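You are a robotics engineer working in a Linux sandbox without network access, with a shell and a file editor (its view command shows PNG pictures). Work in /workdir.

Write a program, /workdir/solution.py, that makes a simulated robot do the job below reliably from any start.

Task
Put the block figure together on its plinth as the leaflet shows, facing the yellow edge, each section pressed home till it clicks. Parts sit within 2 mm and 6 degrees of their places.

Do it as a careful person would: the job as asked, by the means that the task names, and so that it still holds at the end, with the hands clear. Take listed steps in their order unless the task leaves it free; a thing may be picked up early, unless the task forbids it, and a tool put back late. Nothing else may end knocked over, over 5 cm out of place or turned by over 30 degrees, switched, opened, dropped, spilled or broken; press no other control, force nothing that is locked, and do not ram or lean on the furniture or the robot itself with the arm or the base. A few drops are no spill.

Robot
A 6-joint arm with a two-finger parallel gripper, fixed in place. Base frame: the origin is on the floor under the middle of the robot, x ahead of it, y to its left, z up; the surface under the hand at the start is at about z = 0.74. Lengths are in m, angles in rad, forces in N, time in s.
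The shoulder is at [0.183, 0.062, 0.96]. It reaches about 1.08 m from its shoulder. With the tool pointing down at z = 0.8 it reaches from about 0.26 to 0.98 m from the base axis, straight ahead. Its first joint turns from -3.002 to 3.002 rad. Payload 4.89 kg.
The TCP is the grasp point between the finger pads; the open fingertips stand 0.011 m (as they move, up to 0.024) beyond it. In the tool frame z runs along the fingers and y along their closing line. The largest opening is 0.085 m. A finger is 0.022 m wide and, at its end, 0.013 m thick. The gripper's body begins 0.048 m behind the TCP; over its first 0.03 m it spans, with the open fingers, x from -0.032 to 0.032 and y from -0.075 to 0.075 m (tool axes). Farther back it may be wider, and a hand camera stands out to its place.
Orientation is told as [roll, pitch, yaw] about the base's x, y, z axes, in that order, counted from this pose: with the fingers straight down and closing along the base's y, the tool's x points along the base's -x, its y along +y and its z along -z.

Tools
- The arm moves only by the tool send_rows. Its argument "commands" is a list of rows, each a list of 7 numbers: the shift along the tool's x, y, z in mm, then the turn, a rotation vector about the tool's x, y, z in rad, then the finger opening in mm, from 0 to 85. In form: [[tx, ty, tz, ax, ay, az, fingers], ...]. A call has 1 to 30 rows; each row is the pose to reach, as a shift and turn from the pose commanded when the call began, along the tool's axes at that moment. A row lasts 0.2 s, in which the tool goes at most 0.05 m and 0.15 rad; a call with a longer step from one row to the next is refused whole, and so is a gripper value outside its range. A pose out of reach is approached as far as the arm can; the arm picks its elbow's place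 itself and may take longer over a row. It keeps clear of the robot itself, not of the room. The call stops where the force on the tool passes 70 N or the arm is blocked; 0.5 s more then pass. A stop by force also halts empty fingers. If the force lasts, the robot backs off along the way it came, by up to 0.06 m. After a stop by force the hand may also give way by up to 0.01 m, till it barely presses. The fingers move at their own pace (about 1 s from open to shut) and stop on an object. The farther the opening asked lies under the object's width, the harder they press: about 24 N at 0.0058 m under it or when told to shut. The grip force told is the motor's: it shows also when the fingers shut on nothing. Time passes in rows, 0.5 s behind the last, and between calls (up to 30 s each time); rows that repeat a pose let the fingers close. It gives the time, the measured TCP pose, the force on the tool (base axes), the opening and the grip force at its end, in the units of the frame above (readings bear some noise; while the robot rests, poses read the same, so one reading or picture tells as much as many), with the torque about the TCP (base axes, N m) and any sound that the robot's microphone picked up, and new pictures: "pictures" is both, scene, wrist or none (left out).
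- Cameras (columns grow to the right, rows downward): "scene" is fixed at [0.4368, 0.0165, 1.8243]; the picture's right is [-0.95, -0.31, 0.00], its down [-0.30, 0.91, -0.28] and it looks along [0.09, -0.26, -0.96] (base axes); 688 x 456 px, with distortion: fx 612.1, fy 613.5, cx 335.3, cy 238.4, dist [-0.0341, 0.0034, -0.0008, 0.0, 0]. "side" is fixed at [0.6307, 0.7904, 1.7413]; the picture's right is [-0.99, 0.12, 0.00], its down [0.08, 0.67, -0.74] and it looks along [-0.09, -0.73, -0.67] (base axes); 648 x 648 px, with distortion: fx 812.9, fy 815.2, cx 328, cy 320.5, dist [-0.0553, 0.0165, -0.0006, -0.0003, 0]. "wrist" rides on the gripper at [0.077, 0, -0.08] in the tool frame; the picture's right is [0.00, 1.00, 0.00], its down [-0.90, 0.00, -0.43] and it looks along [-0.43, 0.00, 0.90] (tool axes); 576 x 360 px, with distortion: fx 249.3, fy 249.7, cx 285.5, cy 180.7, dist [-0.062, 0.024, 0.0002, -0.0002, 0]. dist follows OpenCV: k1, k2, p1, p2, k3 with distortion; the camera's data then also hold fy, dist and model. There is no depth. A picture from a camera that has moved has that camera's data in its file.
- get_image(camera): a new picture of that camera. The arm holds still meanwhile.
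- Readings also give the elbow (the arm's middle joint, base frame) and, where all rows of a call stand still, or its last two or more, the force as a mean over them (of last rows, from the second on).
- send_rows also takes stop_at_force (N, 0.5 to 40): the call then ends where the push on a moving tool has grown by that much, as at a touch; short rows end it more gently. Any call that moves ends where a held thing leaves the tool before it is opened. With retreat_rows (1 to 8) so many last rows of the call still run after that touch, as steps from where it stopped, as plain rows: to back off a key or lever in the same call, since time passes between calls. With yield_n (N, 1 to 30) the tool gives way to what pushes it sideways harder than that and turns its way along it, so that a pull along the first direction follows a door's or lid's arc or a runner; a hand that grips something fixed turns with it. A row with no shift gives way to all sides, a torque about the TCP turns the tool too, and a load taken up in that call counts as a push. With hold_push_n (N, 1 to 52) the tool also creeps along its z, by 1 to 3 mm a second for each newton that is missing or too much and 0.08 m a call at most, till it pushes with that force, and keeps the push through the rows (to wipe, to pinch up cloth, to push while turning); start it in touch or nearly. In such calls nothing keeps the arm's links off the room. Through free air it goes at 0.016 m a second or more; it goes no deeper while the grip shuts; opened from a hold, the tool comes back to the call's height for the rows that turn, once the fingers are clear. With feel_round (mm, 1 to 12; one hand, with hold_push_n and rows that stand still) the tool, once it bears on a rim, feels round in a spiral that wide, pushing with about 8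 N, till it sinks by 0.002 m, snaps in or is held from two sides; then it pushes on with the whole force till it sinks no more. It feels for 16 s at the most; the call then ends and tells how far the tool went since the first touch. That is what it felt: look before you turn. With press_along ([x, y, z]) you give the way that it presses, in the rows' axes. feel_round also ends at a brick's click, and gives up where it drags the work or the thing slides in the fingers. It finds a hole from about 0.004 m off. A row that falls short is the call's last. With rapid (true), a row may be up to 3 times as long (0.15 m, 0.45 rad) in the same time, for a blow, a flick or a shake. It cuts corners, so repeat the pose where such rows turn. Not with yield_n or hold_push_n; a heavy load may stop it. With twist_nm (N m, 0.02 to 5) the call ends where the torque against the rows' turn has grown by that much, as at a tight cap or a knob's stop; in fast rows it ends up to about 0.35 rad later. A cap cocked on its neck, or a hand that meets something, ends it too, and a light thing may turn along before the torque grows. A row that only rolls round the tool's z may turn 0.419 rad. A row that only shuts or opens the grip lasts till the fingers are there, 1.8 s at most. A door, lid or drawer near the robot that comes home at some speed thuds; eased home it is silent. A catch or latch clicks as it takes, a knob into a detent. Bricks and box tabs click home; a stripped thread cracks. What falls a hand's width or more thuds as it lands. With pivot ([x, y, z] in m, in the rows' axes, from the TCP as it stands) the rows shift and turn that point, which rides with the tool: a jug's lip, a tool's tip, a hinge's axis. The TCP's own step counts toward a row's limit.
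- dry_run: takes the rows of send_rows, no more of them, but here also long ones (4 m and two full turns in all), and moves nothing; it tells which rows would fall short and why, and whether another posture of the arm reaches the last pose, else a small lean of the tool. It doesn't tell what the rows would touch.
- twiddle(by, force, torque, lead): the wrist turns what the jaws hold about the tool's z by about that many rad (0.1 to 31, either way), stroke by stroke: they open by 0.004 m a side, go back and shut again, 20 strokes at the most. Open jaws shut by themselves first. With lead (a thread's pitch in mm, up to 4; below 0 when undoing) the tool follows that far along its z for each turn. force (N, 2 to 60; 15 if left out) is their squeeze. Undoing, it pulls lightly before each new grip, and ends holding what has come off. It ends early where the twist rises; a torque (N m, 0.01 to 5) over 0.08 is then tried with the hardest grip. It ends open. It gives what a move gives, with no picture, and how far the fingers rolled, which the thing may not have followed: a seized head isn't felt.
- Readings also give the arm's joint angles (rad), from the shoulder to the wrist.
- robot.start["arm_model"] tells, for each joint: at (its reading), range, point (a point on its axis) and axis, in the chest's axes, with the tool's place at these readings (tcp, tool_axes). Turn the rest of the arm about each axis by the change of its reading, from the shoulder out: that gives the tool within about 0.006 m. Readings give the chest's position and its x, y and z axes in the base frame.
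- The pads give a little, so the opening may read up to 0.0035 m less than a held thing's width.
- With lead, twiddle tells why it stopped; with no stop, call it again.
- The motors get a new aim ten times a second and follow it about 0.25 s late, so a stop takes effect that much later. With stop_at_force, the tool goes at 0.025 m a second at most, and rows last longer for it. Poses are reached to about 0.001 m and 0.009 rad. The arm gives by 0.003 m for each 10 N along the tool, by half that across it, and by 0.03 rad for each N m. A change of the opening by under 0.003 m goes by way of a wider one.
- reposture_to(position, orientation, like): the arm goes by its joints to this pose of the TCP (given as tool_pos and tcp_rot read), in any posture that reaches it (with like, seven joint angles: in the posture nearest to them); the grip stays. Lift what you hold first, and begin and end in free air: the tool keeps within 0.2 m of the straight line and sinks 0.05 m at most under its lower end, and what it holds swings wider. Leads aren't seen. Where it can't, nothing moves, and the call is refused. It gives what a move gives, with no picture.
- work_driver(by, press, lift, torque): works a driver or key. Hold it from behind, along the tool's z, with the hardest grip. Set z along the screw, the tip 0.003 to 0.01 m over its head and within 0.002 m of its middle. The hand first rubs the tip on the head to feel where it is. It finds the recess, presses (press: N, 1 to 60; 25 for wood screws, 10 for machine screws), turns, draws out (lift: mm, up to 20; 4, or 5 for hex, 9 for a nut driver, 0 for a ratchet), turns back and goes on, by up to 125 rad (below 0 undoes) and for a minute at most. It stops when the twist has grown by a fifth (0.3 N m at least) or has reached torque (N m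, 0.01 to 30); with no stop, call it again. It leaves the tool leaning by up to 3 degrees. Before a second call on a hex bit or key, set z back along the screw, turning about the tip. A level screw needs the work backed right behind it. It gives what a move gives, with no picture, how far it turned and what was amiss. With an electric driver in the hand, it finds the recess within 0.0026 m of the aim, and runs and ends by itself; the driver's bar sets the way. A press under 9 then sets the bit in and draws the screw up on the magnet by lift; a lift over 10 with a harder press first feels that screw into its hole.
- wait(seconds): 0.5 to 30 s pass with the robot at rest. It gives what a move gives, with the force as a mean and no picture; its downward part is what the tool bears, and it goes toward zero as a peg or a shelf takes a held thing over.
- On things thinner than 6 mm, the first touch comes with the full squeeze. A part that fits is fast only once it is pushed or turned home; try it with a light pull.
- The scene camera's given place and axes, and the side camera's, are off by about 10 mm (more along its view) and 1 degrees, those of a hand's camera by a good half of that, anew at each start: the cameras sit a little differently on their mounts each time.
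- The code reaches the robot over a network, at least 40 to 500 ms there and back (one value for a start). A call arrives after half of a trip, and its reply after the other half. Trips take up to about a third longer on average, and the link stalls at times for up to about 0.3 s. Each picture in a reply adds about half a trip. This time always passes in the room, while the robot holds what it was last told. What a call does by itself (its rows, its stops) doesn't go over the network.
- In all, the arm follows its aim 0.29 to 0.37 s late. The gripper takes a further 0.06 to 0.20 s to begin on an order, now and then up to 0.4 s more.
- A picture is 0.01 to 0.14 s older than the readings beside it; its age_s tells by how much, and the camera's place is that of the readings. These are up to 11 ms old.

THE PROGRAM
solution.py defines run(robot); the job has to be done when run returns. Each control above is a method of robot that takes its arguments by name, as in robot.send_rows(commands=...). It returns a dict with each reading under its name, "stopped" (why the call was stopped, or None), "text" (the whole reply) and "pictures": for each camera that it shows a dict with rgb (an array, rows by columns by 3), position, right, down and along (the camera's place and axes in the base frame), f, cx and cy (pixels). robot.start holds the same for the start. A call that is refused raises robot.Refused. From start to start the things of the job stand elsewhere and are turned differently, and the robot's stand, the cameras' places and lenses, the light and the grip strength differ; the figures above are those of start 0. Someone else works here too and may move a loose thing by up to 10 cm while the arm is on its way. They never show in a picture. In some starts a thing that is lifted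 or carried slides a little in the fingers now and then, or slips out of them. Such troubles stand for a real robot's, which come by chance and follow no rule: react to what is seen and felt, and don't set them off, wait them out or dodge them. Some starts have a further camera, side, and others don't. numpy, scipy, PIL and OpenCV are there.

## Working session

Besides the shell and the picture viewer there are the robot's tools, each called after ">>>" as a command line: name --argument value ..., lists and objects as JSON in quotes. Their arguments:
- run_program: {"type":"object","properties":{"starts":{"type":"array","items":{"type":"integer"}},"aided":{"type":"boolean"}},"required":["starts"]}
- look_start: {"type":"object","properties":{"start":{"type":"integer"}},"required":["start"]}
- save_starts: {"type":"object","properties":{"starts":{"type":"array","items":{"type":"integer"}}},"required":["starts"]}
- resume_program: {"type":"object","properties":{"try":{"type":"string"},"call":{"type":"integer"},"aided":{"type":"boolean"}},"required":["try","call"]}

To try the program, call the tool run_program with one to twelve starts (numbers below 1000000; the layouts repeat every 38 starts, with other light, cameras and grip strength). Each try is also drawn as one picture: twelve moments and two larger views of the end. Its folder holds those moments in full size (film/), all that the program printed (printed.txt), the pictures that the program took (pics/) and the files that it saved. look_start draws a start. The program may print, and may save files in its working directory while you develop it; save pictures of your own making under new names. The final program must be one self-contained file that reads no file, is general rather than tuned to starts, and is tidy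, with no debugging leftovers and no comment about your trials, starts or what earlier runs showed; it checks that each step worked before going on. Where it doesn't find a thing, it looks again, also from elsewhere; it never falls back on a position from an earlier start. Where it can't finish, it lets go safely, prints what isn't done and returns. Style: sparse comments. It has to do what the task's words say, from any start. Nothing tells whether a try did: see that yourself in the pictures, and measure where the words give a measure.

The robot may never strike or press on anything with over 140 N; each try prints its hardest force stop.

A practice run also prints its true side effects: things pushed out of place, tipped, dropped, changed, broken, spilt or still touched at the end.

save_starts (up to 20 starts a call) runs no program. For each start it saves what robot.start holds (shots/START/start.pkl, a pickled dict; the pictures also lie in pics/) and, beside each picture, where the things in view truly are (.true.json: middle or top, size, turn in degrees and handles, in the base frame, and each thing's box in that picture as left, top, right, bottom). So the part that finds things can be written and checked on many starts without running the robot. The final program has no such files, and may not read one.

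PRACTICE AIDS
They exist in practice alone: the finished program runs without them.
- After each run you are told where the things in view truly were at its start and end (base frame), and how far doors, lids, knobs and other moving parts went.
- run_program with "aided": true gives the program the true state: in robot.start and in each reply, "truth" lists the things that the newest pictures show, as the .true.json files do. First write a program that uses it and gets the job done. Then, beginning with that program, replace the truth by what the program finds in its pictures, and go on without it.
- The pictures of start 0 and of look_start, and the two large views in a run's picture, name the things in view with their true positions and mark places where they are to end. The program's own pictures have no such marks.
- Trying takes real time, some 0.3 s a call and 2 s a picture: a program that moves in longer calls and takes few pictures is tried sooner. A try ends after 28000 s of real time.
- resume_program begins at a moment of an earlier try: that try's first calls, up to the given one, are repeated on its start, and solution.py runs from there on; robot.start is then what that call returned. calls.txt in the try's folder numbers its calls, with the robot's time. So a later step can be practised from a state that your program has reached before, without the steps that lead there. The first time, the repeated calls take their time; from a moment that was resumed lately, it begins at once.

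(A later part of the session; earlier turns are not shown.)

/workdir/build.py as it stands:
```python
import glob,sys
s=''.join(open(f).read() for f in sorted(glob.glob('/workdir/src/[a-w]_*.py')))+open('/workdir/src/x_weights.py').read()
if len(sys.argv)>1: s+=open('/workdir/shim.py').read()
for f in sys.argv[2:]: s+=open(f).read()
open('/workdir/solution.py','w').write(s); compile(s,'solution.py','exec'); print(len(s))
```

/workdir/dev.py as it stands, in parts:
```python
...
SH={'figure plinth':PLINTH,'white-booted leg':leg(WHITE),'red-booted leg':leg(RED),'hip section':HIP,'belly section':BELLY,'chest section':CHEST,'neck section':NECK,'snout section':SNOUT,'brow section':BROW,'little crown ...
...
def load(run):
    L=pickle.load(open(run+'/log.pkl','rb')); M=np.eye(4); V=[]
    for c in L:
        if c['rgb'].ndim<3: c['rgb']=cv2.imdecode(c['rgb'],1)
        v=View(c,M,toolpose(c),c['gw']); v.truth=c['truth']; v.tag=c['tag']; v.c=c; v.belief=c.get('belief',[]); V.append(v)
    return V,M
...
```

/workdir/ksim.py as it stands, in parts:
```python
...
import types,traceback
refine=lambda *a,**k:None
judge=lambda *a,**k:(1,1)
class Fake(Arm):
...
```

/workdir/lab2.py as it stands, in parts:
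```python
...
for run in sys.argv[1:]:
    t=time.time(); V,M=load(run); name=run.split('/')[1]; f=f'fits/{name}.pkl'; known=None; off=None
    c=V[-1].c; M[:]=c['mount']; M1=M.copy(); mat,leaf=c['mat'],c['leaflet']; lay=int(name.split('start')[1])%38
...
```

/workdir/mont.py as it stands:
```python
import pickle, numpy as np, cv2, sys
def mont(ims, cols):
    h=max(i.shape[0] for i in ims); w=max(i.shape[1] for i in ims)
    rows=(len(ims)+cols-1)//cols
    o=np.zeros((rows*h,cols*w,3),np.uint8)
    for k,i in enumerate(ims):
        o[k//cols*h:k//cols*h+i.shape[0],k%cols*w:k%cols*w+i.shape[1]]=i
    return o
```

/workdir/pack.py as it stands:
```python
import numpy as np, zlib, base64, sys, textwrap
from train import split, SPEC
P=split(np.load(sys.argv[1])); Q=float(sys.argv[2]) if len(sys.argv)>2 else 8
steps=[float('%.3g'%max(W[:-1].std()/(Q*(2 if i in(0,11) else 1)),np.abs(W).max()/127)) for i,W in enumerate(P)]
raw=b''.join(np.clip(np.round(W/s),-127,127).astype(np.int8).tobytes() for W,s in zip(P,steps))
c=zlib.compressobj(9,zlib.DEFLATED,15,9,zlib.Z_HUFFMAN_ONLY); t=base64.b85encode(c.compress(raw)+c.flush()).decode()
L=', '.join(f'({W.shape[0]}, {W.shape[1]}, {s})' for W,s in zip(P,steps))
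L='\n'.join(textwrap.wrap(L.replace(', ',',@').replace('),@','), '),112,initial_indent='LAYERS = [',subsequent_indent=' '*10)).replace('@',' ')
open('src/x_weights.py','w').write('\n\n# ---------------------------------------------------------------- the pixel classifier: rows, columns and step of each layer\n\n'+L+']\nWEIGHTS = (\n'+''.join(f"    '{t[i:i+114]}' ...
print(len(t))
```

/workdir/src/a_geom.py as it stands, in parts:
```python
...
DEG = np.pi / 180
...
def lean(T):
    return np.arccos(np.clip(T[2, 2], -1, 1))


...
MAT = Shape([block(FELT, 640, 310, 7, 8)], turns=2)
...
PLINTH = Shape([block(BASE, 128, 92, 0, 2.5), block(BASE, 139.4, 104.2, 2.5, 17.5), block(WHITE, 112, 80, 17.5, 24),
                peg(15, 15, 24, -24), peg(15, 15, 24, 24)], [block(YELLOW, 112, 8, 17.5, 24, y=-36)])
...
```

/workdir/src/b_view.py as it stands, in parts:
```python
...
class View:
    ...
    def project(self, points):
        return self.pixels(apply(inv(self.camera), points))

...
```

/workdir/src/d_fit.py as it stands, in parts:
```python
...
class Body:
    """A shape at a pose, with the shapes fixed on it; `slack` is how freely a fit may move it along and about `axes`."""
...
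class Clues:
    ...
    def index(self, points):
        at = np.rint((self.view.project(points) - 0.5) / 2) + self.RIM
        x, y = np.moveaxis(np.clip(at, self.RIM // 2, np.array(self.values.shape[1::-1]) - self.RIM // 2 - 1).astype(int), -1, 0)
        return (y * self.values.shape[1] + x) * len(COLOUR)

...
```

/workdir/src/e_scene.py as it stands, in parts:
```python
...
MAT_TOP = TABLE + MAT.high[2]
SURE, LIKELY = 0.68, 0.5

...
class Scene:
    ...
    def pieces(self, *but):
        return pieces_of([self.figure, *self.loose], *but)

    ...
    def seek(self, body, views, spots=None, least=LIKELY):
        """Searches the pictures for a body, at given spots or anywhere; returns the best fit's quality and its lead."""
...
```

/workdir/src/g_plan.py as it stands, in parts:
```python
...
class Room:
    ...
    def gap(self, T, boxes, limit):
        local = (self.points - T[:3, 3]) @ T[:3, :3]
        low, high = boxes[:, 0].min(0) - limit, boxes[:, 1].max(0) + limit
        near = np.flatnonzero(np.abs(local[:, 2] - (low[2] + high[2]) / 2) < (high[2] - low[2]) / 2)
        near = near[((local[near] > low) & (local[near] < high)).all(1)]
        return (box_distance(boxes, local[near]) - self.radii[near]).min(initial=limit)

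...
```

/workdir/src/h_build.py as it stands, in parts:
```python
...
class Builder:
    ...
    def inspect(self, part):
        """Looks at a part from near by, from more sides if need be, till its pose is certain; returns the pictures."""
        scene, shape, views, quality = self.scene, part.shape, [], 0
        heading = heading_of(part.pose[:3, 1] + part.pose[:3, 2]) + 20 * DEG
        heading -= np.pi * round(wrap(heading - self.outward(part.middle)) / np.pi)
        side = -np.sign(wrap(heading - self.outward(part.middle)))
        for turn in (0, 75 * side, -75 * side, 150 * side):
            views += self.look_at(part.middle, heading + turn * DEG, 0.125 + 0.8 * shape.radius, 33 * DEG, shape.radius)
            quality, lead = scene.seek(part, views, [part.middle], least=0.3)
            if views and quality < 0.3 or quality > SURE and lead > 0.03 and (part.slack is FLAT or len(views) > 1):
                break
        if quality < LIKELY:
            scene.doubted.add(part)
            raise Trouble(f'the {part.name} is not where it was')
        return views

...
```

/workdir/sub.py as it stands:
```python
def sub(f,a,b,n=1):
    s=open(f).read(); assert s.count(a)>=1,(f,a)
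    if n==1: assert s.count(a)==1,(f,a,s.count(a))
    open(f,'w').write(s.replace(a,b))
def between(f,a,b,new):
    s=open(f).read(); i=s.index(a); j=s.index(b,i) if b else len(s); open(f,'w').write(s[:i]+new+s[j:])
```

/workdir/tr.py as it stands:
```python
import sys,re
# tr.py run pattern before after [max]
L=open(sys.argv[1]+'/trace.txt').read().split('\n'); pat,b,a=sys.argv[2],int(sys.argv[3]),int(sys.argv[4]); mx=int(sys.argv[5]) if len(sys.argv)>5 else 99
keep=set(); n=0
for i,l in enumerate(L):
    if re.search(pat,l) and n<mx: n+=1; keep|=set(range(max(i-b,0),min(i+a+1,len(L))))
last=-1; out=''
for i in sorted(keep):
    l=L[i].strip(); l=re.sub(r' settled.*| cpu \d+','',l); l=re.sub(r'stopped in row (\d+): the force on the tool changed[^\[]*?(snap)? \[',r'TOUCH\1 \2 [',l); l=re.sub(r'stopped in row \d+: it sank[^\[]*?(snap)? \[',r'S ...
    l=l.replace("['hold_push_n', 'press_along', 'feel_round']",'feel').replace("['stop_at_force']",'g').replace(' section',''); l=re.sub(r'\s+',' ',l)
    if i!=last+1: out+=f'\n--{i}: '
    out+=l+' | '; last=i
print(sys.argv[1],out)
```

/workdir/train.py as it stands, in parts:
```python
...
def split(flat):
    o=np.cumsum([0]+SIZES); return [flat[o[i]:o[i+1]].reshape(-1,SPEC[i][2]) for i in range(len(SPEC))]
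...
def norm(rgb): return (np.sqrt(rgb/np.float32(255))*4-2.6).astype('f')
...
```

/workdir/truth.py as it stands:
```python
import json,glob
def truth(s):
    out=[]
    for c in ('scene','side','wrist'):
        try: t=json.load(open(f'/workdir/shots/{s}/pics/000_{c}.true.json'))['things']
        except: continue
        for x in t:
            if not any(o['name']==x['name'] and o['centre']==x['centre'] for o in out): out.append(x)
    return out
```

```bash
cd /workdir && export OPENBLAS_NUM_THREADS=1 && python3 - <<'E'
from sub import *
sub('ksim.py','''refine=lambda *a,**k:None
judge=lambda *a,**k:(1,1)''','''import dev
dev.refine=lambda *a,**k:None
dev.judge=lambda *a,**k:(1,1)''')
E
timeout 560 python3 ksim.py drop 0 45
```

```text
0 up[ 0.  0. -1.] d0.12 r0.43 | white-boo y60 >90 y45 >0 y0 rows 239 h 39 t 14/0.9
1 up[ 0. -1.  0.] d0.37 r0.69 | red-boote x30 >0 y0 rows 170 h 39 t 7/0.9
2 up[ 0.  -0.5 -0.9] d0.28 r0.74 | hip secti z61 >45 y0 rows 156 h 50 t 11/1.0
3 up[ 0.  -0.5 -0.9] d0.12 r0.69 | belly sec y42 >90 y60 rows 161 h 61 t 16/0.6
4 up[ 0.   0.5 -0.9] d0.17 r0.76 | chest sec y42 >90 y60 rows 154 h 58 t 11/0.9
5 up[ 0.7  0.  -0.7] d0.27 r0.64 | neck sect y42 >45 y0 rows 149 h 58 t 7/1.4
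6 up[0.7 0.7 0. ] d0.15 r0.59 | snout sec z30 >32 x0 rows 152 h 67 t 16/1.4
7 up[ 0.  0. -1.] d0.12 r0.75 | brow sect y45 NOWAY NOWAY >180 y45 NOWAY NOWAY >180 y60 >90 y45 >18 y0 rows 379 h 61 t 136/21.7
8 up[-1. -0.  0.] d0.31 r0.78 | left ear y15 >18 y0 rows 192 h 75 t 6/2.2
9 up[ 0. -1.  0.] d0.11 r0.59 | right ear x15 >18 y0 rows 168 h 111 t 29/4.7
10 up[-1. -0.  0.] d0.12 r0.72 | little cr y60 rows 102 h 174 t 14/3.6
11 up[1. 0. 0.] d0.20 r0.78 | white-sle y45 >0 y15 rows 161 h 84 t 12/4.2
12 up[ 0.9  0.  -0.3] d0.17 r0.69 | red-sleev y48 >18 y0 rows 157 h 52 t 19/0.3
13 up[ 0. -0. -1.] d0.19 r0.82 | white han y0 >180 x60 >90 x30 >18 y0 rows 297 h 62 t 24/3.9
14 up[0. 1. 0.] d0.30 r0.74 | red hand x30 >0 y0 rows 162 h 96 t 8/1.0
15 up[ 0.  0. -1.] d0.13 r0.78 | white-boo y45 >90 y45 >0 y0 rows 234 h 32 t 14/0.9
16 up[ 0. -1.  0.] d0.19 r0.55 | red-boote x60 >0 y0 rows 144 h 34 t 5/0.5
17 up[ 0.  -0.5 -0.9] d0.13 r0.70 | hip secti y42 >90 y60 rows 204 h 48 t 8/0.6
18 up[ 0. -0. -1.] d0.18 r0.68 | belly sec y45 >90 y45 >0 y0 rows 244 h 49 t 5/0.3
19 up[ 0.  -0.5 -0.9] d0.19 r0.75 | chest sec y42 >90 y45 >0 y0 rows 245 h 48 t 5/0.9
20 up[ 0. -0. -1.] d0.13 r0.64 | neck sect y45 >90 y45 >0 y0 rows 255 h 60 t 7/0.7
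21 up[0. 1. 0.] d0.13 r0.62 | snout sec x60 >0 y0 rows 188 h 95 t 14/8.5
22 up[ 0.  -0.5 -0.9] d0.37 r1.04 | brow sect y33 >150 x45 >45 y0 rows 261 h 64 t 12/1.6
23 up[0. 1. 0.] d0.12 r0.81 | left ear x45 >0 y0 rows 168 h 78 t 5/1.2
24 up[1. 0. 0.] d0.20 r0.62 | right ear y45 >0 y0 rows 166 h 80 t 6/1.5
25 up[ 0. -1.  0.] d0.12 r0.72 | little cr x30 >0 y0 rows 175 h 101 t 21/1.5
26 up[ 0.  -0.6 -0.8] d0.13 r0.58 | white-sle y56 >90 y60 >0 y15 rows 231 h 55 t 10/1.2
27 up[-0.9  0.   0.4] d0.11 r0.79 | red-sleev y21 >0 y15 rows 199 h 78 t 12/3.7
28 up[1. 0. 0.] d0.23 r0.89 | white han y0 >32 y0 rows 187 h 118 t 12/4.7
29 up[ 0. -0. -1.] d0.17 r0.84 | red hand x60 >90 x45 >0 y0 rows 272 h 97 t 13/4.5
30 up[-1.  0.  0.] d0.20 r0.68 | white-boo y45 >0 y0 rows 140 h 31 t 2/0.1
31 up[ 0. -1.  0.] d0.12 r0.68 | red-boote x45 >0 y0 rows 149 h 34 t 3/0.4
32 up[ 0.  0. -1.] d0.18 r0.68 | hip secti y45 >90 y45 >0 y0 rows 228 h 39 t 7/0.5
33 up[ 0. -0. -1.] d0.21 r0.67 | belly sec y45 >90 y60 rows 170 h 66 t 10/1.5
34 up[1. 0. 0.] d0.18 r0.84 | chest sec y60 rows 90 h 75 t 1/0.4
```

```bash
sleep 575; cat /workdir/tr3.log
```

```text
346 60 0.6083
1526 270 0.4321
2338 480 0.4206
3185 690 0.397
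4363 900 0.4066
5713 1110 0.3863
6929 1320 0.3726
```

```bash
sleep 578
```

```text
(no output)
```

```bash
sleep 578
```

```text
(no output)
```

```bash
sleep 578
```

```text
(no output)
```

```bash
sleep 578
```

```text
(no output)
```

```bash
sleep 560; cat /workdir/tr3.log | tr '\n' ';'
```

```text
346 60 0.6083;1526 270 0.4321;2338 480 0.4206;3185 690 0.397;4363 900 0.4066;5713 1110 0.3863;6929 1320 0.3726;8385 1530 0.357;9852 1740 0.3599;11257 1950 0.3595;12520 2160 0.3424;13448 2370 0.3351;14578 2580 0.3242;15759 2790 0.3105;16815 3000 0.3073;18252 3210 0.294;19604 3420 0.2859;20909 3630 0.2779;22076 3840 0.2644;23307 4050 0.2614;done 24314;
```

```bash
cd /workdir && export OPENBLAS_NUM_THREADS=1 && python3 pack.py net3.npy && cat > ev.py <<'E'
# ev.py run...: seek on close views with fitted truth
from dev import *
R=[]
for run in sys.argv[2:]:
    V,M=load(run); name=run.split('/')[1]; M[:],mat,leaf,K,*_=pickle.load(open(f'fits/{name}.pkl','rb')); sc=Scene(); sc.mat.pose=mat; sc.leaflet.pose=leaf
    if mat[:3,1]@sc.mat.middle<0: sc.mat.pose=mat@MAT.twins[1]
    key=lambda x:(x['name'],tuple(x['centre']),x['yaw']*(x['tilt']!=90),x['tilt'])
    for v in V[-18::2]:
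        B=[Body(SH[x['name']],K.get(key(x))) for x in v.truth if x['name'] in SH]; N=[x['name'] for x in v.truth if x['name'] in SH]
        c=[(np.linalg.norm(v.project(b.middle)-v.middle),i) for i,b in enumerate(B) if b.pose is not None and b.shape is not PLINTH and np.linalg.norm(b.middle-v.eye)<.26]
        if not c: continue
        i=min(c)[1]; b=B[i]; T=b.pose; sc.loose=B; q0,am=judge([v],b,sc.pieces(b)); spot=b.middle+np.r_[np.random.randn(2)*.004,0]; b.pose=None
        q,lead=sc.seek(b,[v],[spot],least=0); d,a=b.shape.gap(b.pose,T) if b.pose is not None else (9,9); b.pose=T
        f=Body(list(SH.values())[1+np.random.randint(14)]); qf=sc.seek(f,[v],least=0)[0]
        R.append((q0,q,lead,d,a,qf,am))
        if d>.003 or a>6*DEG or q<.6 or qf>.45: print(name,V.index(v),N[i][:9],f'lean {lean(T)/DEG:.0f} q0 {q0:.2f} am {am:.2f} q {q:.2f} lead {lead:.2f} {d*1000:.1f}mm {a/DEG:.0f}° false {qf:.2f}',flush=True)
R=np.array(R); print(len(R),np.percentile(R[:,[0,1,2,5]],[5,25,50,75,95],axis=0).round(2).T)
E
(python3 ev.py 0 runs/013_start2{0,2,3,4} > l0.log 2>&1 & python3 ev.py 1 runs/013_start{28,30,31,34} > l1.log 2>&1; wait); cat l0.log l1.log
```

```text
54942
013_start20 44 red figur lean 90 q0 0.60 am 0.86 q 0.57 lead 0.22 0.7mm 1° false 0.00
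013_start20 46 white-boo lean 137 q0 0.58 am 0.87 q 0.45 lead 0.45 17.7mm 91° false 0.00
013_start20 48 white-boo lean 137 q0 0.65 am 0.83 q 0.57 lead 0.01 12.6mm 35° false 0.00
013_start20 50 red-sleev lean 16 q0 0.67 am 0.67 q 0.61 lead 0.11 5.3mm 0° false 0.00
013_start20 54 white-sle lean 108 q0 0.70 am 0.94 q 0.63 lead 0.02 7.0mm 2° false 0.00
013_start20 56 red-boote lean 141 q0 0.76 am 0.70 q 0.62 lead 0.08 7.3mm 21° false 0.00
013_start20 58 brow sect lean 14 q0 0.77 am 0.93 q 0.70 lead 0.00 3.1mm 2° false 0.00
013_start22 42 chest sec lean 90 q0 0.52 am 0.80 q 0.48 lead 0.11 0.9mm 1° false 0.00
013_start22 48 red figur lean 88 q0 0.72 am 0.88 q 0.64 lead 0.01 7.7mm 80° false 0.00
013_start22 52 brow sect lean 6 q0 0.74 am 0.78 q 0.67 lead 0.00 3.2mm 1° false 0.00
013_start22 56 white-boo lean 16 q0 0.66 am 0.62 q 0.59 lead 0.22 1.5mm 2° false 0.00
013_start23 42 figure ea lean 179 q0 0.67 am 0.89 q 0.62 lead 0.62 4.3mm 2° false 0.00
013_start23 46 red figur lean 16 q0 0.62 am 0.84 q 0.56 lead 0.14 1.6mm 4° false 0.00
013_start23 48 red figur lean 16 q0 0.66 am 0.92 q 0.61 lead 0.17 3.1mm 1° false 0.00
013_start23 52 red-boote lean 123 q0 0.80 am 0.90 q 0.73 lead 0.73 3.6mm 1° false 0.00
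013_start23 54 white fig lean 88 q0 0.73 am 0.69 q 0.67 lead 0.03 6.7mm 4° false 0.00
013_start23 56 white-boo lean 124 q0 0.76 am 0.81 q 0.67 lead 0.24 6.3mm 3° false 0.00
013_start23 58 white-boo lean 124 q0 0.60 am 0.72 q 0.55 lead 0.12 1.2mm 2° false 0.00
013_start24 40 figure ea lean 21 q0 0.73 am 0.86 q 0.65 lead 0.65 3.9mm 2° false 0.00
013_start24 44 white-boo lean 12 q0 0.64 am 0.77 q 0.59 lead 0.02 1.6mm 2° false 0.00
013_start24 56 white-sle lean 67 q0 0.77 am 0.91 q 0.72 lead 0.02 6.5mm 90° false 0.52
36 [[0.59 0.66 0.72 0.76 0.81]
 [0.53 0.61 0.65 0.69 0.73]
 [0.01 0.07 0.21 0.65 0.72]
 [0.   0.   0.   0.   0.22]]
013_start28 47 belly sec lean 180 q0 0.79 am 1.04 q 0.75 lead 0.75 4.5mm 6° false 0.00
013_start28 57 figure ea lean 91 q0 0.60 am 0.96 q 0.56 lead 0.56 0.2mm 2° false 0.00
013_start28 59 brow sect lean 10 q0 0.74 am 0.83 q 0.65 lead 0.00 4.0mm 180° false 0.00
013_start28 63 white-boo lean 90 q0 0.63 am 0.90 q 0.60 lead 0.10 0.9mm 1° false 0.00
013_start30 43 white-sle lean 67 q0 0.71 am 0.64 q 0.69 lead 0.17 8.6mm 5° false 0.00
013_start30 45 white-boo lean 90 q0 0.67 am 0.83 q 0.61 lead 0.01 3.2mm 3° false 0.00
013_start30 47 white fig lean 22 q0 0.58 am 0.93 q 0.55 lead 0.10 5.7mm 1° false 0.00
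013_start30 49 red-boote lean 90 q0 0.56 am 0.71 q 0.53 lead 0.04 16.5mm 86° false 0.09
013_start30 51 neck sect lean 90 q0 0.65 am 0.83 q 0.58 lead 0.58 0.3mm 1° false 0.00
013_start30 53 red-sleev lean 66 q0 0.66 am 0.83 q 0.60 lead 0.08 0.3mm 0° false 0.00
013_start30 55 figure ea lean 16 q0 0.64 am 0.81 q 0.54 lead 0.54 3.8mm 2° false 0.00
013_start30 59 brow sect lean 152 q0 0.71 am 0.96 q 0.77 lead 0.00 9.3mm 180° false 0.00
013_start31 42 little cr lean 90 q0 0.67 am 0.79 q 0.58 lead 0.24 0.3mm 1° false 0.00
013_start31 46 white-boo lean 90 q0 0.67 am 0.91 q 0.61 lead 0.01 11.5mm 90° false 0.00
013_start31 48 white fig lean 90 q0 0.61 am 0.82 q 0.59 lead 0.01 18.0mm 120° false 0.00
013_start31 52 belly sec lean 8 q0 0.78 am 1.04 q 0.72 lead 0.72 3.7mm 3° false 0.00
013_start34 39 brow sect lean 91 q0 0.62 am 0.88 q 0.56 lead 0.12 0.2mm 1° false 0.00
013_start34 41 figure ea lean 89 q0 0.57 am 0.87 q 0.52 lead 0.52 0.5mm 1° false 0.00
013_start34 47 chest sec lean 13 q0 0.65 am 0.85 q 0.57 lead 0.08 1.2mm 0° false 0.00
013_start34 49 red figur lean 89 q0 0.81 am 0.87 q 0.75 lead 0.01 5.6mm 177° false 0.00
36 [[0.58 0.65 0.71 0.77 0.8 ]
 [0.54 0.59 0.64 0.7  0.76]
 [0.   0.06 0.15 0.58 0.73]
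 [0.   0.   0.   0.   0.  ]]
```

```bash
cd /workdir && export OPENBLAS_NUM_THREADS=1 && python3 - <<'E'
from sub import *
sub('ev.py','for v in V[-18::2]:','for u,v in zip(V[-18::2],V[-17::2]):')
sub('ev.py','judge([v],b','judge([u,v],b'); sub('ev.py','sc.seek(b,[v]','sc.seek(b,[u,v]'); sub('ev.py','sc.seek(f,[v]','sc.seek(f,[u,v]'); sub('ev.py','d>.003 or a>6*DEG or q<.6 or','d>.002 or a>5*DEG or q<.55 or')
sub('src/e_scene.py','SURE, LIKELY = 0.68, 0.5','SURE, LIKELY = 0.6, 0.42')
E
(python3 ev.py 0 runs/013_start2{0,2,3,4} runs/012_start1{2,3} > l0.log 2>&1 & python3 ev.py 1 runs/013_start{28,30,31,34} runs/012_start1{6,9} > l1.log 2>&1; wait); cat l0.log l1.log
```

```text
013_start20 49 white-boo lean 137 q0 0.58 am 1.70 q 0.59 lead 0.10 11.0mm 179° false 0.00
013_start20 57 red-boote lean 141 q0 0.76 am 1.54 q 0.63 lead 0.05 4.8mm 16° false 0.00
013_start22 43 chest sec lean 90 q0 0.57 am 1.81 q 0.55 lead 0.10 0.7mm 1° false 0.00
013_start22 47 red figur lean 88 q0 0.73 am 1.51 q 0.70 lead 0.02 0.4mm 178° false 0.00
013_start23 59 red-sleev lean 90 q0 0.46 am 1.73 q 0.42 lead 0.01 0.5mm 3° false 0.00
013_start24 45 white-boo lean 12 q0 0.63 am 1.64 q 0.60 lead 0.60 0.8mm 2° false 0.62
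013_start24 55 white-sle lean 67 q0 0.47 am 1.40 q 0.45 lead 0.14 0.6mm 1° false 0.00
012_start12 51 chest sec lean 168 q0 0.58 am 1.93 q 0.60 lead 0.03 2.2mm 7° false 0.00
012_start13 36 red figur lean 0 q0 0.52 am 1.60 q 0.50 lead 0.18 0.8mm 0° false 0.00
012_start13 38 red figur lean 0 q0 0.65 am 1.59 q 0.62 lead 0.62 0.5mm 0° false 0.67
012_start13 40 figure ea lean 0 q0 0.69 am 1.88 q 0.66 lead 0.66 0.3mm 0° false 0.56
012_start13 44 chest sec lean 6 q0 0.76 am 1.97 q 0.73 lead 0.13 0.1mm 0° false 0.55
53 [[0.55 0.65 0.7  0.76 0.8 ]
 [0.53 0.62 0.67 0.73 0.76]
 [0.04 0.1  0.23 0.68 0.76]
 [0.   0.   0.   0.   0.55]]
013_start30 50 red-boote lean 90 q0 0.57 am 1.51 q 0.53 lead 0.14 0.1mm 1° false 0.00
012_start16 49 snout sec lean 91 q0 0.40 am 1.24 q 0.37 lead 0.37 0.1mm 1° false 0.00
012_start16 53 chest sec lean 92 q0 0.54 am 1.58 q 0.52 lead 0.11 1.1mm 1° false 0.00
012_start19 60 brow sect lean 90 q0 0.57 am 1.49 q 0.53 lead 0.13 0.1mm 0° false 0.00
54 [[0.57 0.66 0.69 0.75 0.78]
 [0.53 0.62 0.65 0.71 0.75]
 [0.05 0.11 0.17 0.61 0.74]
 [0.   0.   0.   0.   0.  ]]
```

```bash
cd /workdir && python3 - <<'E'
from sub import *
sub('src/h_build.py','lead > 0.03','lead > 0.05')
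E
python3 build.py dev
```

```text
142597
```

>>> run_program --starts '[79,84,86,91,76,82,87,93]' --aided true

```text
start 79: the program ran to its end; ended at 1946 s after 800 calls; force stops 0; side effects: none; picture: runs/014_start79/film.png
truly, at the start (base frame, m): figure plinth middle [0.612, -0.216, 0.765], turned -135.0 degrees; white-booted leg middle [0.719, -0.146, 0.771], turned 84.0 degrees; red-booted leg middle [0.511, -0.296, 0.771], turned -143.0 degrees; hip section middle [0.474, -0.439, 0.762], turned -135.0 degrees; belly section middle [0.852, -0.076, 0.762], turned -149.0 degrees; chest section middle [0.52, -0.162, 0.762], turned 51.0 degrees; neck section middle [0.495, -0.562, 0.76], turned 41.0 degrees; snout section middle [0.566, -0.361, 0.762], turned 129.0 degrees; brow section middle [0.854, -0.205, 0.765], turned 130.0 degrees; little crown middle [0.763, -0.393, 0.758], turned -137.0 degrees; figure ear middle [0.742, -0.236, 0.76], turned 81.0 degrees; figure ear middle [0.318, -0.368, 0.755], turned 45.0 degrees; white-sleeved arm middle [0.404, -0.404, 0.774], turned 35.0 degrees; red-sleeved arm middle [1.009, -0.177, 0.756], turned -135.0 degrees; white figure hand middle [0.759, -0.09, 0.763], turned 85.0 degrees; red figure hand middle [0.578, -0.509, 0.763], turned 111.0 degrees
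truly, at the end (base frame, m): figure plinth middle [0.61, -0.216, 0.765], turned -135.0 degrees; white-booted leg middle [0.621, -0.193, 0.795], turned -135.0 degrees; red-booted leg middle [0.587, -0.227, 0.795], turned -135.0 degrees; hip section middle [0.61, -0.216, 0.822], turned -135.0 degrees; belly section middle [0.61, -0.216, 0.84], turned -135.0 degrees; chest section middle [0.61, -0.216, 0.861], turned -135.0 degrees; neck section middle [0.61, -0.216, 0.882], turned -135.0 degrees; snout section middle [0.607, -0.213, 0.9], turned -135.0 degrees; brow section middle [0.61, -0.216, 0.921], turned -135.0 degrees; little crown middle [0.61, -0.216, 0.941], turned -44.0 degrees; figure ear middle [0.635, -0.191, 0.941], turned -135.0 degrees; figure ear middle [0.584, -0.241, 0.941], turned -45.0 degrees; white-sleeved arm middle [0.658, -0.168, 0.894], turned -135.0 degrees; red-sleeved arm middle [0.562, -0.264, 0.894], turned -136.0 degrees; white figure hand middle [0.66, -0.165, 0.926], turned 45.0 degrees; red figure hand middle [0.559, -0.267, 0.925], turned -135.0 degrees
Trying again with the hip section: the hip section is not where it was.
Trying again with the chest section: the figure was not found.
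Trying again with the chest section: the figure was not found.
Trying again with the chest section: the figure was not found.
Trying again with the white hand: the white hand has moved.
The white hand is not in its seat.
Stopped: the white hand could not be found
Not fitted: white hand
t 1945.6 cpu 511 pics 238

start 84: the program ran to its end; ended at 1022 s after 432 calls; force stops 0; side effects: none; picture: runs/014_start84/film.png
truly, at the start (base frame, m): figure plinth middle [0.572, -0.387, 0.765], turned 57.0 degrees; white-booted leg middle [0.911, -0.043, 0.768], turned 120.0 degrees; red-booted leg middle [0.48, -0.575, 0.763], turned 35.0 degrees; hip section middle [0.673, -0.651, 0.762], turned 59.0 degrees; belly section middle [0.94, -0.184, 0.762], turned -138.0 degrees; chest section middle [0.858, -0.387, 0.765], turned -140.0 degrees; neck section middle [0.733, -0.431, 0.762], turned 145.0 degrees; snout section middle [0.739, -0.553, 0.762], turned -37.0 degrees; brow section middle [0.845, -0.141, 0.765], turned 124.0 degrees; little crown middle [0.759, -0.151, 0.758], turned 131.0 degrees; figure ear middle [1.019, -0.058, 0.752], turned -153.0 degrees; figure ear middle [0.587, -0.601, 0.76], turned 9.0 degrees; white-sleeved arm middle [0.746, -0.335, 0.774], turned -86.0 degrees; red-sleeved arm middle [0.97, -0.092, 0.769], turned 116.0 degrees; white figure hand middle [0.639, -0.267, 0.761], turned 82.0 degrees; red figure hand middle [0.884, -0.487, 0.76], turned -106.0 degrees
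truly, at the end (base frame, m): figure plinth middle [0.572, -0.387, 0.765], turned 57.0 degrees; white-booted leg middle [0.565, -0.411, 0.795], turned 56.0 degrees; red-booted leg middle [0.592, -0.371, 0.795], turned 56.0 degrees; hip section middle [0.572, -0.387, 0.822], turned 57.0 degrees; belly section middle [0.572, -0.387, 0.84], turned 56.0 degrees; chest section middle [0.572, -0.387, 0.861], turned 57.0 degrees; neck section middle [0.572, -0.387, 0.882], turned -124.0 degrees; snout section middle [0.575, -0.389, 0.9], turned 56.0 degrees; brow section middle [0.572, -0.387, 0.921], turned 57.0 degrees; little crown middle [0.572, -0.387, 0.941], turned 57.0 degrees; figure ear middle [0.592, -0.357, 0.941], turned 56.0 degrees; figure ear middle [0.552, -0.417, 0.941], turned 57.0 degrees; white-sleeved arm middle [0.535, -0.444, 0.894], turned 57.0 degrees; red-sleeved arm middle [0.609, -0.33, 0.894], turned 55.0 degrees; white figure hand middle [0.532, -0.447, 0.926], turned -124.0 degrees; red figure hand middle [0.612, -0.327, 0.925], turned -124.0 degrees
Trying again with the snout section: the snout section has moved.
The figure is complete.
t 1021.9 cpu 228 pics 106

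start 86: the program ran to its end; ended at 1645 s after 698 calls; force stops 0; side effects: none; picture: runs/014_start86/film.png
truly, at the start (base frame, m): figure plinth middle [0.576, -0.334, 0.764], turned -50.0 degrees; white-booted leg middle [0.983, -0.352, 0.763], turned 35.0 degrees; red-booted leg middle [0.458, -0.375, 0.769], turned 19.0 degrees; hip section middle [0.433, -0.577, 0.762], turned 50.0 degrees; belly section middle [0.781, -0.246, 0.762], turned -73.0 degrees; chest section middle [0.721, -0.467, 0.765], turned -141.0 degrees; neck section middle [0.551, -0.732, 0.762], turned 158.0 degrees; snout section middle [0.627, -0.6, 0.762], turned -25.0 degrees; brow section middle [0.865, -0.334, 0.765], turned -4.0 degrees; little crown middle [0.594, -0.528, 0.76], turned -130.0 degrees; figure ear middle [0.535, -0.508, 0.76], turned 126.0 degrees; figure ear middle [0.542, -0.566, 0.76], turned -62.0 degrees; white-sleeved arm middle [0.525, -0.652, 0.774], turned -4.0 degrees; red-sleeved arm middle [0.982, -0.199, 0.76], turned 1.0 degrees; white figure hand middle [0.747, -0.081, 0.76], turned 15.0 degrees; red figure hand middle [0.358, -0.498, 0.763], turned 45.0 degrees
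truly, at the end (base frame, m): figure plinth middle [0.57, -0.331, 0.764], turned -54.0 degrees; white-booted leg middle [0.549, -0.315, 0.793], turned -55.0 degrees; red-booted leg middle [0.577, -0.355, 0.794], turned -55.0 degrees; hip section middle [0.569, -0.33, 0.821], turned -54.0 degrees; belly section middle [0.568, -0.33, 0.839], turned -54.0 degrees; chest section middle [0.568, -0.329, 0.86], turned -54.0 degrees; neck section middle [0.568, -0.329, 0.881], turned -54.0 degrees; snout section middle [0.564, -0.331, 0.899], turned -53.0 degrees; brow section middle [0.567, -0.328, 0.92], turned -54.0 degrees; little crown middle [0.567, -0.328, 0.94], turned 127.0 degrees; figure ear middle [0.545, -0.299, 0.939], turned 37.0 degrees; figure ear middle [0.588, -0.357, 0.94], turned -144.0 degrees; white-sleeved arm middle [0.527, -0.274, 0.891], turned -54.0 degrees; red-sleeved arm middle [0.608, -0.384, 0.895], turned -53.0 degrees; white figure hand middle [0.524, -0.27, 0.923], turned -52.0 degrees; red figure hand middle [0.61, -0.386, 0.926], turned 126.0 degrees
Trying again with the white-sleeved arm: the carry was cut short.
Trying again with the white hand: the figure was not found.
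Trying again with the white hand: the figure was not found.
Trying again with the white hand: the white hand is not where it was.
The snout section is not in its seat.
Trying again with the snout section: the figure was not found.
Trying again with the snout section: the figure was not found.
Stopped: the snout section could not be found
Not fitted: snout section
t 1645.1 cpu 414 pics 216

start 91: the program ran to its end; ended at 1042 s after 458 calls; force stops 0; side effects: none; picture: runs/014_start91/film.png
truly, at the start (base frame, m): figure plinth middle [0.662, -0.245, 0.765], turned 126.0 degrees; white-booted leg middle [0.775, -0.195, 0.771], turned -104.0 degrees; red-booted leg middle [0.701, -0.125, 0.771], turned 93.0 degrees; hip section middle [0.478, -0.509, 0.762], turned 37.0 degrees; belly section middle [0.923, -0.087, 0.762], turned 15.0 degrees; chest section middle [0.803, -0.368, 0.765], turned -146.0 degrees; neck section middle [0.564, -0.642, 0.759], turned -145.0 degrees; snout section middle [0.666, -0.511, 0.762], turned -151.0 degrees; brow section middle [1.033, -0.162, 0.762], turned -54.0 degrees; little crown middle [0.887, -0.286, 0.76], turned -24.0 degrees; figure ear middle [0.5, -0.245, 0.752], turned 114.0 degrees; figure ear middle [0.639, -0.591, 0.757], turned -7.0 degrees; white-sleeved arm middle [0.446, -0.43, 0.774], turned 20.0 degrees; red-sleeved arm middle [0.946, -0.201, 0.774], turned -101.0 degrees; white figure hand middle [0.885, -0.011, 0.759], turned -180.0 degrees; red figure hand middle [0.615, -0.458, 0.763], turned -20.0 degrees
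truly, at the end (base frame, m): figure plinth middle [0.662, -0.245, 0.765], turned 126.0 degrees; white-booted leg middle [0.683, -0.26, 0.795], turned 125.0 degrees; red-booted leg middle [0.655, -0.221, 0.795], turned 126.0 degrees; hip section middle [0.662, -0.245, 0.822], turned 126.0 degrees; belly section middle [0.662, -0.245, 0.84], turned -54.0 degrees; chest section middle [0.662, -0.245, 0.861], turned 126.0 degrees; neck section middle [0.662, -0.245, 0.882], turned -54.0 degrees; snout section middle [0.666, -0.242, 0.9], turned 125.0 degrees; brow section middle [0.662, -0.245, 0.921], turned 125.0 degrees; little crown middle [0.662, -0.245, 0.941], turned -54.0 degrees; figure ear middle [0.683, -0.274, 0.941], turned 126.0 degrees; figure ear middle [0.642, -0.215, 0.941], turned -54.0 degrees; white-sleeved arm middle [0.702, -0.3, 0.894], turned 125.0 degrees; red-sleeved arm middle [0.623, -0.189, 0.894], turned 126.0 degrees; white figure hand middle [0.704, -0.303, 0.926], turned 125.0 degrees; red figure hand middle [0.62, -0.186, 0.925], turned -54.0 degrees
The figure is complete.
t 1042.2 cpu 257 pics 111

start 76: the program ran to its end; ended at 1016 s after 453 calls; force stops 0; side effects: none; picture: runs/014_start76/film.png
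truly, at the start (base frame, m): figure plinth middle [0.541, -0.216, 0.765], turned -135.0 degrees; white-booted leg middle [0.534, -0.075, 0.768], turned -66.0 degrees; red-booted leg middle [0.418, -0.317, 0.771], turned 167.0 degrees; hip section middle [0.363, -0.481, 0.762], turned 120.0 degrees; belly section middle [0.625, -0.049, 0.762], turned 167.0 degrees; chest section middle [0.668, -0.303, 0.765], turned -170.0 degrees; neck section middle [0.56, -0.484, 0.762], turned 35.0 degrees; snout section middle [0.501, -0.585, 0.76], turned -30.0 degrees; brow section middle [0.882, -0.139, 0.765], turned 42.0 degrees; little crown middle [0.771, -0.182, 0.76], turned -76.0 degrees; figure ear middle [0.513, -0.371, 0.76], turned 138.0 degrees; figure ear middle [0.405, -0.567, 0.752], turned 25.0 degrees; white-sleeved arm middle [0.353, -0.251, 0.769], turned 54.0 degrees; red-sleeved arm middle [0.704, -0.02, 0.774], turned 36.0 degrees; white figure hand middle [0.846, -0.003, 0.755], turned 94.0 degrees; red figure hand middle [0.467, -0.138, 0.755], turned 128.0 degrees
truly, at the end (base frame, m): figure plinth middle [0.539, -0.216, 0.765], turned -135.0 degrees; white-booted leg middle [0.551, -0.193, 0.795], turned -135.0 degrees; red-booted leg middle [0.517, -0.227, 0.795], turned -135.0 degrees; hip section middle [0.539, -0.216, 0.822], turned -135.0 degrees; belly section middle [0.539, -0.216, 0.84], turned -136.0 degrees; chest section middle [0.539, -0.216, 0.861], turned -135.0 degrees; neck section middle [0.539, -0.216, 0.882], turned 45.0 degrees; snout section middle [0.536, -0.213, 0.9], turned -135.0 degrees; brow section middle [0.539, -0.216, 0.921], turned -135.0 degrees; little crown middle [0.539, -0.216, 0.941], turned -45.0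 degrees; figure ear middle [0.565, -0.191, 0.941], turned 135.0 degrees; figure ear middle [0.514, -0.241, 0.941], turned 135.0 degrees; white-sleeved arm middle [0.587, -0.168, 0.894], turned -135.0 degrees; red-sleeved arm middle [0.491, -0.264, 0.894], turned -135.0 degrees; white figure hand middle [0.59, -0.165, 0.926], turned -135.0 degrees; red figure hand middle [0.488, -0.267, 0.925], turned 45.0 degrees
Trying again with the white-sleeved arm: the arm falls short.
The figure is complete.
t 1016.4 cpu 273 pics 111

start 82: the program ran to its end; ended at 1068 s after 487 calls; force stops 0; side effects: none; picture: runs/014_start82/film.png
truly, at the start (base frame, m): figure plinth middle [0.621, -0.33, 0.765], turned 51.0 degrees; white-booted leg middle [0.778, -0.095, 0.771], turned 60.0 degrees; red-booted leg middle [0.407, -0.43, 0.771], turned 153.0 degrees; hip section middle [0.444, -0.528, 0.762], turned -165.0 degrees; belly section middle [0.899, -0.063, 0.754], turned 97.0 degrees; chest section middle [0.74, -0.437, 0.765], turned -120.0 degrees; neck section middle [0.549, -0.6, 0.762], turned 99.0 degrees; snout section middle [0.618, -0.519, 0.762], turned -110.0 degrees; brow section middle [0.873, -0.2, 0.765], turned -175.0 degrees; little crown middle [0.721, -0.048, 0.759], turned -177.0 degrees; figure ear middle [0.503, -0.281, 0.76], turned 67.0 degrees; figure ear middle [0.486, -0.46, 0.76], turned 64.0 degrees; white-sleeved arm middle [0.608, -0.677, 0.761], turned 104.0 degrees; red-sleeved arm middle [0.804, -0.036, 0.774], turned 134.0 degrees; white figure hand middle [0.967, -0.242, 0.763], turned 89.0 degrees; red figure hand middle [0.529, -0.219, 0.755], turned -155.0 degrees
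truly, at the end (base frame, m): figure plinth middle [0.622, -0.33, 0.765], turned 51.0 degrees; white-booted leg middle [0.613, -0.354, 0.795], turned 51.0 degrees; red-booted leg middle [0.643, -0.317, 0.795], turned 50.0 degrees; hip section middle [0.622, -0.33, 0.822], turned 51.0 degrees; belly section middle [0.622, -0.33, 0.84], turned 50.0 degrees; chest section middle [0.622, -0.33, 0.861], turned 51.0 degrees; neck section middle [0.622, -0.33, 0.882], turned 51.0 degrees; snout section middle [0.625, -0.333, 0.9], turned 51.0 degrees; brow section middle [0.622, -0.33, 0.921], turned 51.0 degrees; little crown middle [0.622, -0.33, 0.941], turned -129.0 degrees; figure ear middle [0.599, -0.358, 0.941], turned 51.0 degrees; figure ear middle [0.645, -0.302, 0.941], turned 51.0 degrees; white-sleeved arm middle [0.579, -0.383, 0.894], turned 51.0 degrees; red-sleeved arm middle [0.665, -0.277, 0.894], turned 51.0 degrees; white figure hand middle [0.577, -0.386, 0.926], turned 50.0 degrees; red figure hand middle [0.667, -0.274, 0.925], turned -129.0 degrees
Trying again with the red-sleeved arm: the carry was cut short.
Trying again with the white hand: the carry was cut short.
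The figure is complete.
t 1067.7 cpu 257 pics 120

start 87: the program ran to its end; ended at 733 s after 226 calls; force stops 0; side effects: none; picture: runs/014_start87/film.png
truly, at the start (base frame, m): figure plinth middle [0.655, -0.261, 0.765], turned -154.0 degrees; white-booted leg middle [0.819, -0.191, 0.771], turned -85.0 degrees; red-booted leg middle [0.389, -0.437, 0.756], turned -40.0 degrees; hip section middle [0.577, -0.392, 0.762], turned -116.0 degrees; belly section middle [0.951, 0.084, 0.754], turned 67.0 degrees; chest section middle [0.792, -0.325, 0.765], turned -141.0 degrees; neck section middle [0.474, -0.475, 0.759], turned -45.0 degrees; snout section middle [0.681, -0.428, 0.762], turned 19.0 degrees; brow section middle [0.926, -0.055, 0.765], turned 132.0 degrees; little crown middle [0.747, -0.158, 0.76], turned 46.0 degrees; figure ear middle [0.987, 0.021, 0.752], turned -12.0 degrees; figure ear middle [0.508, -0.352, 0.76], turned 96.0 degrees; white-sleeved arm middle [0.617, -0.594, 0.774], turned -3.0 degrees; red-sleeved arm middle [0.779, -0.016, 0.774], turned 64.0 degrees; white figure hand middle [0.904, -0.118, 0.763], turned 131.0 degrees; red figure hand middle [0.424, -0.338, 0.76], turned -41.0 degrees
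truly, at the end (base frame, m): figure plinth middle [0.655, -0.261, 0.765], turned -153.0 degrees; white-booted leg middle [0.673, -0.243, 0.795], turned -153.0 degrees; red-booted leg middle [0.381, -0.431, 0.756], turned 54.0 degrees; hip section middle [0.577, -0.392, 0.762], turned -116.0 degrees; belly section middle [0.951, 0.084, 0.754], turned 67.0 degrees; chest section middle [0.792, -0.325, 0.765], turned -141.0 degrees; neck section middle [0.474, -0.476, 0.759], turned -45.0 degrees; snout section middle [0.681, -0.428, 0.762], turned 19.0 degrees; brow section middle [0.926, -0.055, 0.765], turned 132.0 degrees; little crown middle [0.747, -0.158, 0.76], turned 46.0 degrees; figure ear middle [0.987, 0.021, 0.752], turned -12.0 degrees; figure ear middle [0.508, -0.352, 0.76], turned 96.0 degrees; white-sleeved arm middle [0.617, -0.594, 0.774], turned -3.0 degrees; red-sleeved arm middle [0.779, -0.016, 0.774], turned 64.0 degrees; white figure hand middle [0.904, -0.118, 0.763], turned 131.0 degrees; red figure hand middle [0.424, -0.338, 0.76], turned -41.0 degrees
Trying again with the white-booted leg: the white-booted leg is not where it was.
Stopped: the red-booted leg could not be fitted
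Not fitted: red-booted leg, hip section, belly section, chest section, neck section, snout section, brow section, left ear, right ear, little crown, white-sleeved arm, red-sleeved arm, white hand, red hand
t 732.6 cpu 368 pics 60

start 93: the program ran to its end; ended at 316 s after 107 calls; force stops 0; side effects: none; picture: runs/014_start93/film.png
truly, at the start (base frame, m): figure plinth middle [0.677, -0.258, 0.765], turned 110.0 degrees; white-booted leg middle [0.807, -0.061, 0.771], turned 116.0 degrees; red-booted leg middle [0.526, -0.43, 0.771], turned 125.0 degrees; hip section middle [0.652, -0.656, 0.76], turned 165.0 degrees; belly section middle [0.868, -0.161, 0.762], turned -50.0 degrees; chest section middle [0.792, -0.396, 0.765], turned -141.0 degrees; neck section middle [0.514, -0.567, 0.762], turned 27.0 degrees; snout section middle [0.687, -0.547, 0.762], turned 111.0 degrees; brow section middle [1.022, -0.2, 0.765], turned -12.0 degrees; little crown middle [0.899, -0.258, 0.76], turned 39.0 degrees; figure ear middle [0.846, -0.291, 0.76], turned 159.0 degrees; figure ear middle [0.49, -0.36, 0.76], turned -48.0 degrees; white-sleeved arm middle [0.918, -0.354, 0.774], turned 66.0 degrees; red-sleeved arm middle [0.891, 0.007, 0.766], turned -30.0 degrees; white figure hand middle [0.7, -0.098, 0.752], turned 61.0 degrees; red figure hand middle [0.829, -0.202, 0.763], turned 135.0 degrees
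truly, at the end (base frame, m): figure plinth middle [0.677, -0.257, 0.765], turned 110.0 degrees; white-booted leg middle [0.693, -0.277, 0.795], turned 110.0 degrees; red-booted leg middle [0.676, -0.232, 0.795], turned 110.0 degrees; hip section middle [0.695, -0.744, 0.754], turned 157.0 degrees; belly section middle [0.868, -0.161, 0.762], turned -50.0 degrees; chest section middle [0.792, -0.396, 0.765], turned -141.0 degrees; neck section middle [0.514, -0.567, 0.762], turned 27.0 degrees; snout section middle [0.687, -0.547, 0.762], turned 111.0 degrees; brow section middle [1.022, -0.2, 0.765], turned -12.0 degrees; little crown middle [0.899, -0.258, 0.76], turned 39.0 degrees; figure ear middle [0.846, -0.291, 0.76], turned 159.0 degrees; figure ear middle [0.49, -0.36, 0.76], turned -48.0 degrees; white-sleeved arm middle [0.918, -0.354, 0.774], turned 66.0 degrees; red-sleeved arm middle [0.891, 0.007, 0.766], turned -30.0 degrees; white figure hand middle [0.7, -0.098, 0.752], turned 61.0 degrees; red figure hand middle [0.829, -0.202, 0.763], turned 135.0 degrees
Trying again with the hip section: the hip section has moved.
Trying again with the hip section: the fingers cannot get at the hip section.
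Trying again with the hip section: the fingers cannot get at the hip section.
Trying again with the hip section: the fingers cannot get at the hip section.
Trying again with the hip section: the fingers cannot get at the hip section.
Trying again with the hip section: the fingers cannot get at the hip section.
Trying again with the hip section: the fingers cannot get at the hip section.
Trying again with the hip section: the fingers cannot get at the hip section.
Trying again with the hip section: the fingers cannot get at the hip section.
Trying again with the hip section: the fingers cannot get at the hip section.
Trying again with the hip section: the fingers cannot get at the hip section.
Trying again with the hip section: the fingers cannot get at the hip section.
Stopped: the hip section could not be fitted
Not fitted: hip section, belly section, chest section, neck section, snout section, brow section, left ear, right ear, little crown, white-sleeved arm, red-sleeved arm, white hand, red hand
t 316.1 cpu 176 pics 39
```

```bash
cd /workdir && export OPENBLAS_NUM_THREADS=1 && (nohup python3 lab2.py runs/014_start{79,86,84,91,76,82,87,93} > l0.log 2>&1 &) ; python3 tr.py runs/014_start79 'figure was not found' 22 1 1; python3 tr.py runs/014_start79 'add white hand' 0 75 1
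```

```text
runs/014_start79 
--208: judge [0.76 0.68] | grasp [ 2.7 0.4 30.9] err [-0.5 -0.3 1.2] yaw -0.4 tilt 1.0/1 | > track_figure t 304.4 | judge [-0.07 0.01] | False err [-1.1 0.1 0.1] yaw -0.2 tilt 0.0/0 | > find_figure t 304.4 | pic 39 | pic 40 | > track_figure t 315.4 | judge [-0.52 0.03] | False err [-1.1 0.1 0.1] yaw -0.2 tilt 0.0/0 | seek figure [0. 0.] flat err [-1.1 0.1 0.1] yaw -0.2 tilt 0.0/0 | pic 41 | > track_figure t 322.8 | judge [-0.52 0.03] | False err [-1.1 0.1 0.1] yaw -0.2 tilt 0.0/0 | seek figure [0. 0.] flat err [-1.1 0.1 0.1] yaw -0.2 tilt 0.0/0 | pic 42 | > track_figure t 333.2 | judge [-0.44 0.04] | False err [-1.1 0.1 0.1] yaw -0.2 tilt 0.0/0 | seek figure [0. 0.] flat err [-1.1 0.1 0.1] yaw -0.2 tilt 0.0/0 | TROUBLE the figure was not found | TROUBLE the figure was not found | 
runs/014_start79 
--728: > add white hand t 1121.9 | > pick white hand t 1121.9 | > inspect white hand t 1121.9 | pic 129 | seek white hand [0.45 0. ] free !!err [-2. -0.8 -0.1] yaw -2.7 tilt 6.9/0 | pic 130 | seek white hand [0.52 0.08] flat err [-2. -0.4 -0. ] yaw 0.2 tilt 0.0/0 | pic 131 | seek white hand [0.56 0.15] flat err [-1.9 -0.5 0. ] yaw 0.4 tilt 0.0/0 | pic 132 | seek white hand [0.58 0.19] flat err [-1.7 -0.5 -0. ] yaw 0.0 tilt 0.0/0 | > choose_hold white hand t 1148.4 | hold [13. 0. 30.] [-0.26 0. -0.97] cam [-1. 0. 0.3] w 24 open 38 slant 15 cost 1.47 | pic 133 | judge [0.35 0.64] | judge [0.37 0.64] | TROUBLE the white hand has moved | > recover t 1163.1 | > pick white hand t 1163.1 | > inspect white hand t 1163.1 | pic 134 | seek white hand [0.46 0.46] free !!err [-1.8 -1.3 -1.2] yaw -2.1 tilt 8.7/0 | pic 135 | seek white hand [0.52 0.1 ] flat err [-1.7 -0.6 -0. ] yaw -0.1 tilt 0.0/0 | pic 136 | seek white hand [0.56 0.15] flat err [-1.8 -0.5 -0.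 ] yaw -0.4 tilt 0.0/0 | pic 137 | seek white hand [0.58 0.17] flat err [-1.7 -0.7 -0. ] yaw -0.2 tilt 0.0/0 | > choose_hold white hand t 1187.4 | hold [13. 0. 30.] [-0.26 0. -0.97] cam [ 1. 0. -0.3] w 24 open 38 slant 15 cost 1.47 | pic 138 | judge [0.65 0.76] | judge [0.66 0.77] | align [-0.4 -0. -0.1] 0.003 t 1201.0 | rows 13 g t 1204.4 None [-0.1, 0.3, 0.5] w 0.0385 | > install white hand t 1207.4 | > gauge t 1213.2 | pic 139 | judge [0.49 0.63] | judge [0.57 0.57] | grasp [-12.4 0. 51.6] !!err [-12.4 -12. -16.6] yaw -0.2 tilt 20.0/1 | > track_figure t 1214.2 | judge [0.51 0.21] | True err [-0.7 0.8 0.5] yaw 0.1 tilt 0.2/0 | > gauge t 1218.5 | pic 140 | judge [0.63 0.58] | grasp [-12.1 -0. 51.5] !!err [-15.5 -14.7 -10.5] yaw -0.2 tilt 0.3/20 | > track_figure t 1219.4 | judge [0.56 0.23] | True err [-0.8 0.6 0.5] yaw 0.6 tilt 0.1/0 | align [-0.1 0.2 -0.4] 0.007 t 1225.4 | rows 8 g t 1227.8 None [0.9, 0.0, 0.6] w 0.0238 | rows 5 feel t 1240.4 SANK [-0.4, 0.8, 2.1] w 0.0238 [0.0064, 0.0067, -0.0101] | > gauge t 1245.5 | pic 141 | judge [0.63 0.58] | grasp [-11.6 -0. 51.4] !!err [-14.9 -15.1 -10.4] yaw -0.5 tilt 0.3/21 | > track_figure t 1246.5 | judge [0.5 0.23] | True err [-0.7 0.9 0.5] yaw 0.0 tilt 0.1/0 | align [-0.9 -0.6 -0.3] 0.008 t 1252.4 | rows 8 g t 1254.8 None [0.2, -0.1, -0.4] w 0.0238 | rows 5 feel t 1266.2 SANK [0.9, -0.4, 1.5] w 0.0238 [0.0077, 0.007, -0.0111] | > gauge t 1271.1 | pic 142 | judge [0.63 0.58] | grasp [-11.7 -0. 51.5] !!err [-15.3 -14.5 -11.2] yaw -0.1 tilt 0.5/21 | > track_figure t 1272.0 | judge [0.54 0.23] | True err [-0.8 0.6 0.5] yaw 0.6 tilt 0.1/0 | align [0.1 0.2 0.1] 0.008 t 1277.7 | rows 9 g t 1280.3 None [0.2, -0.9, -0.4] w 0.0238 | rows 5 feel t 1291.3 None [3.0, 2.9, 0.8] w 0.0238 [0.0061, 0.0039, -0.0059] | > gauge t 1296.4 | pic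 143 | 
```

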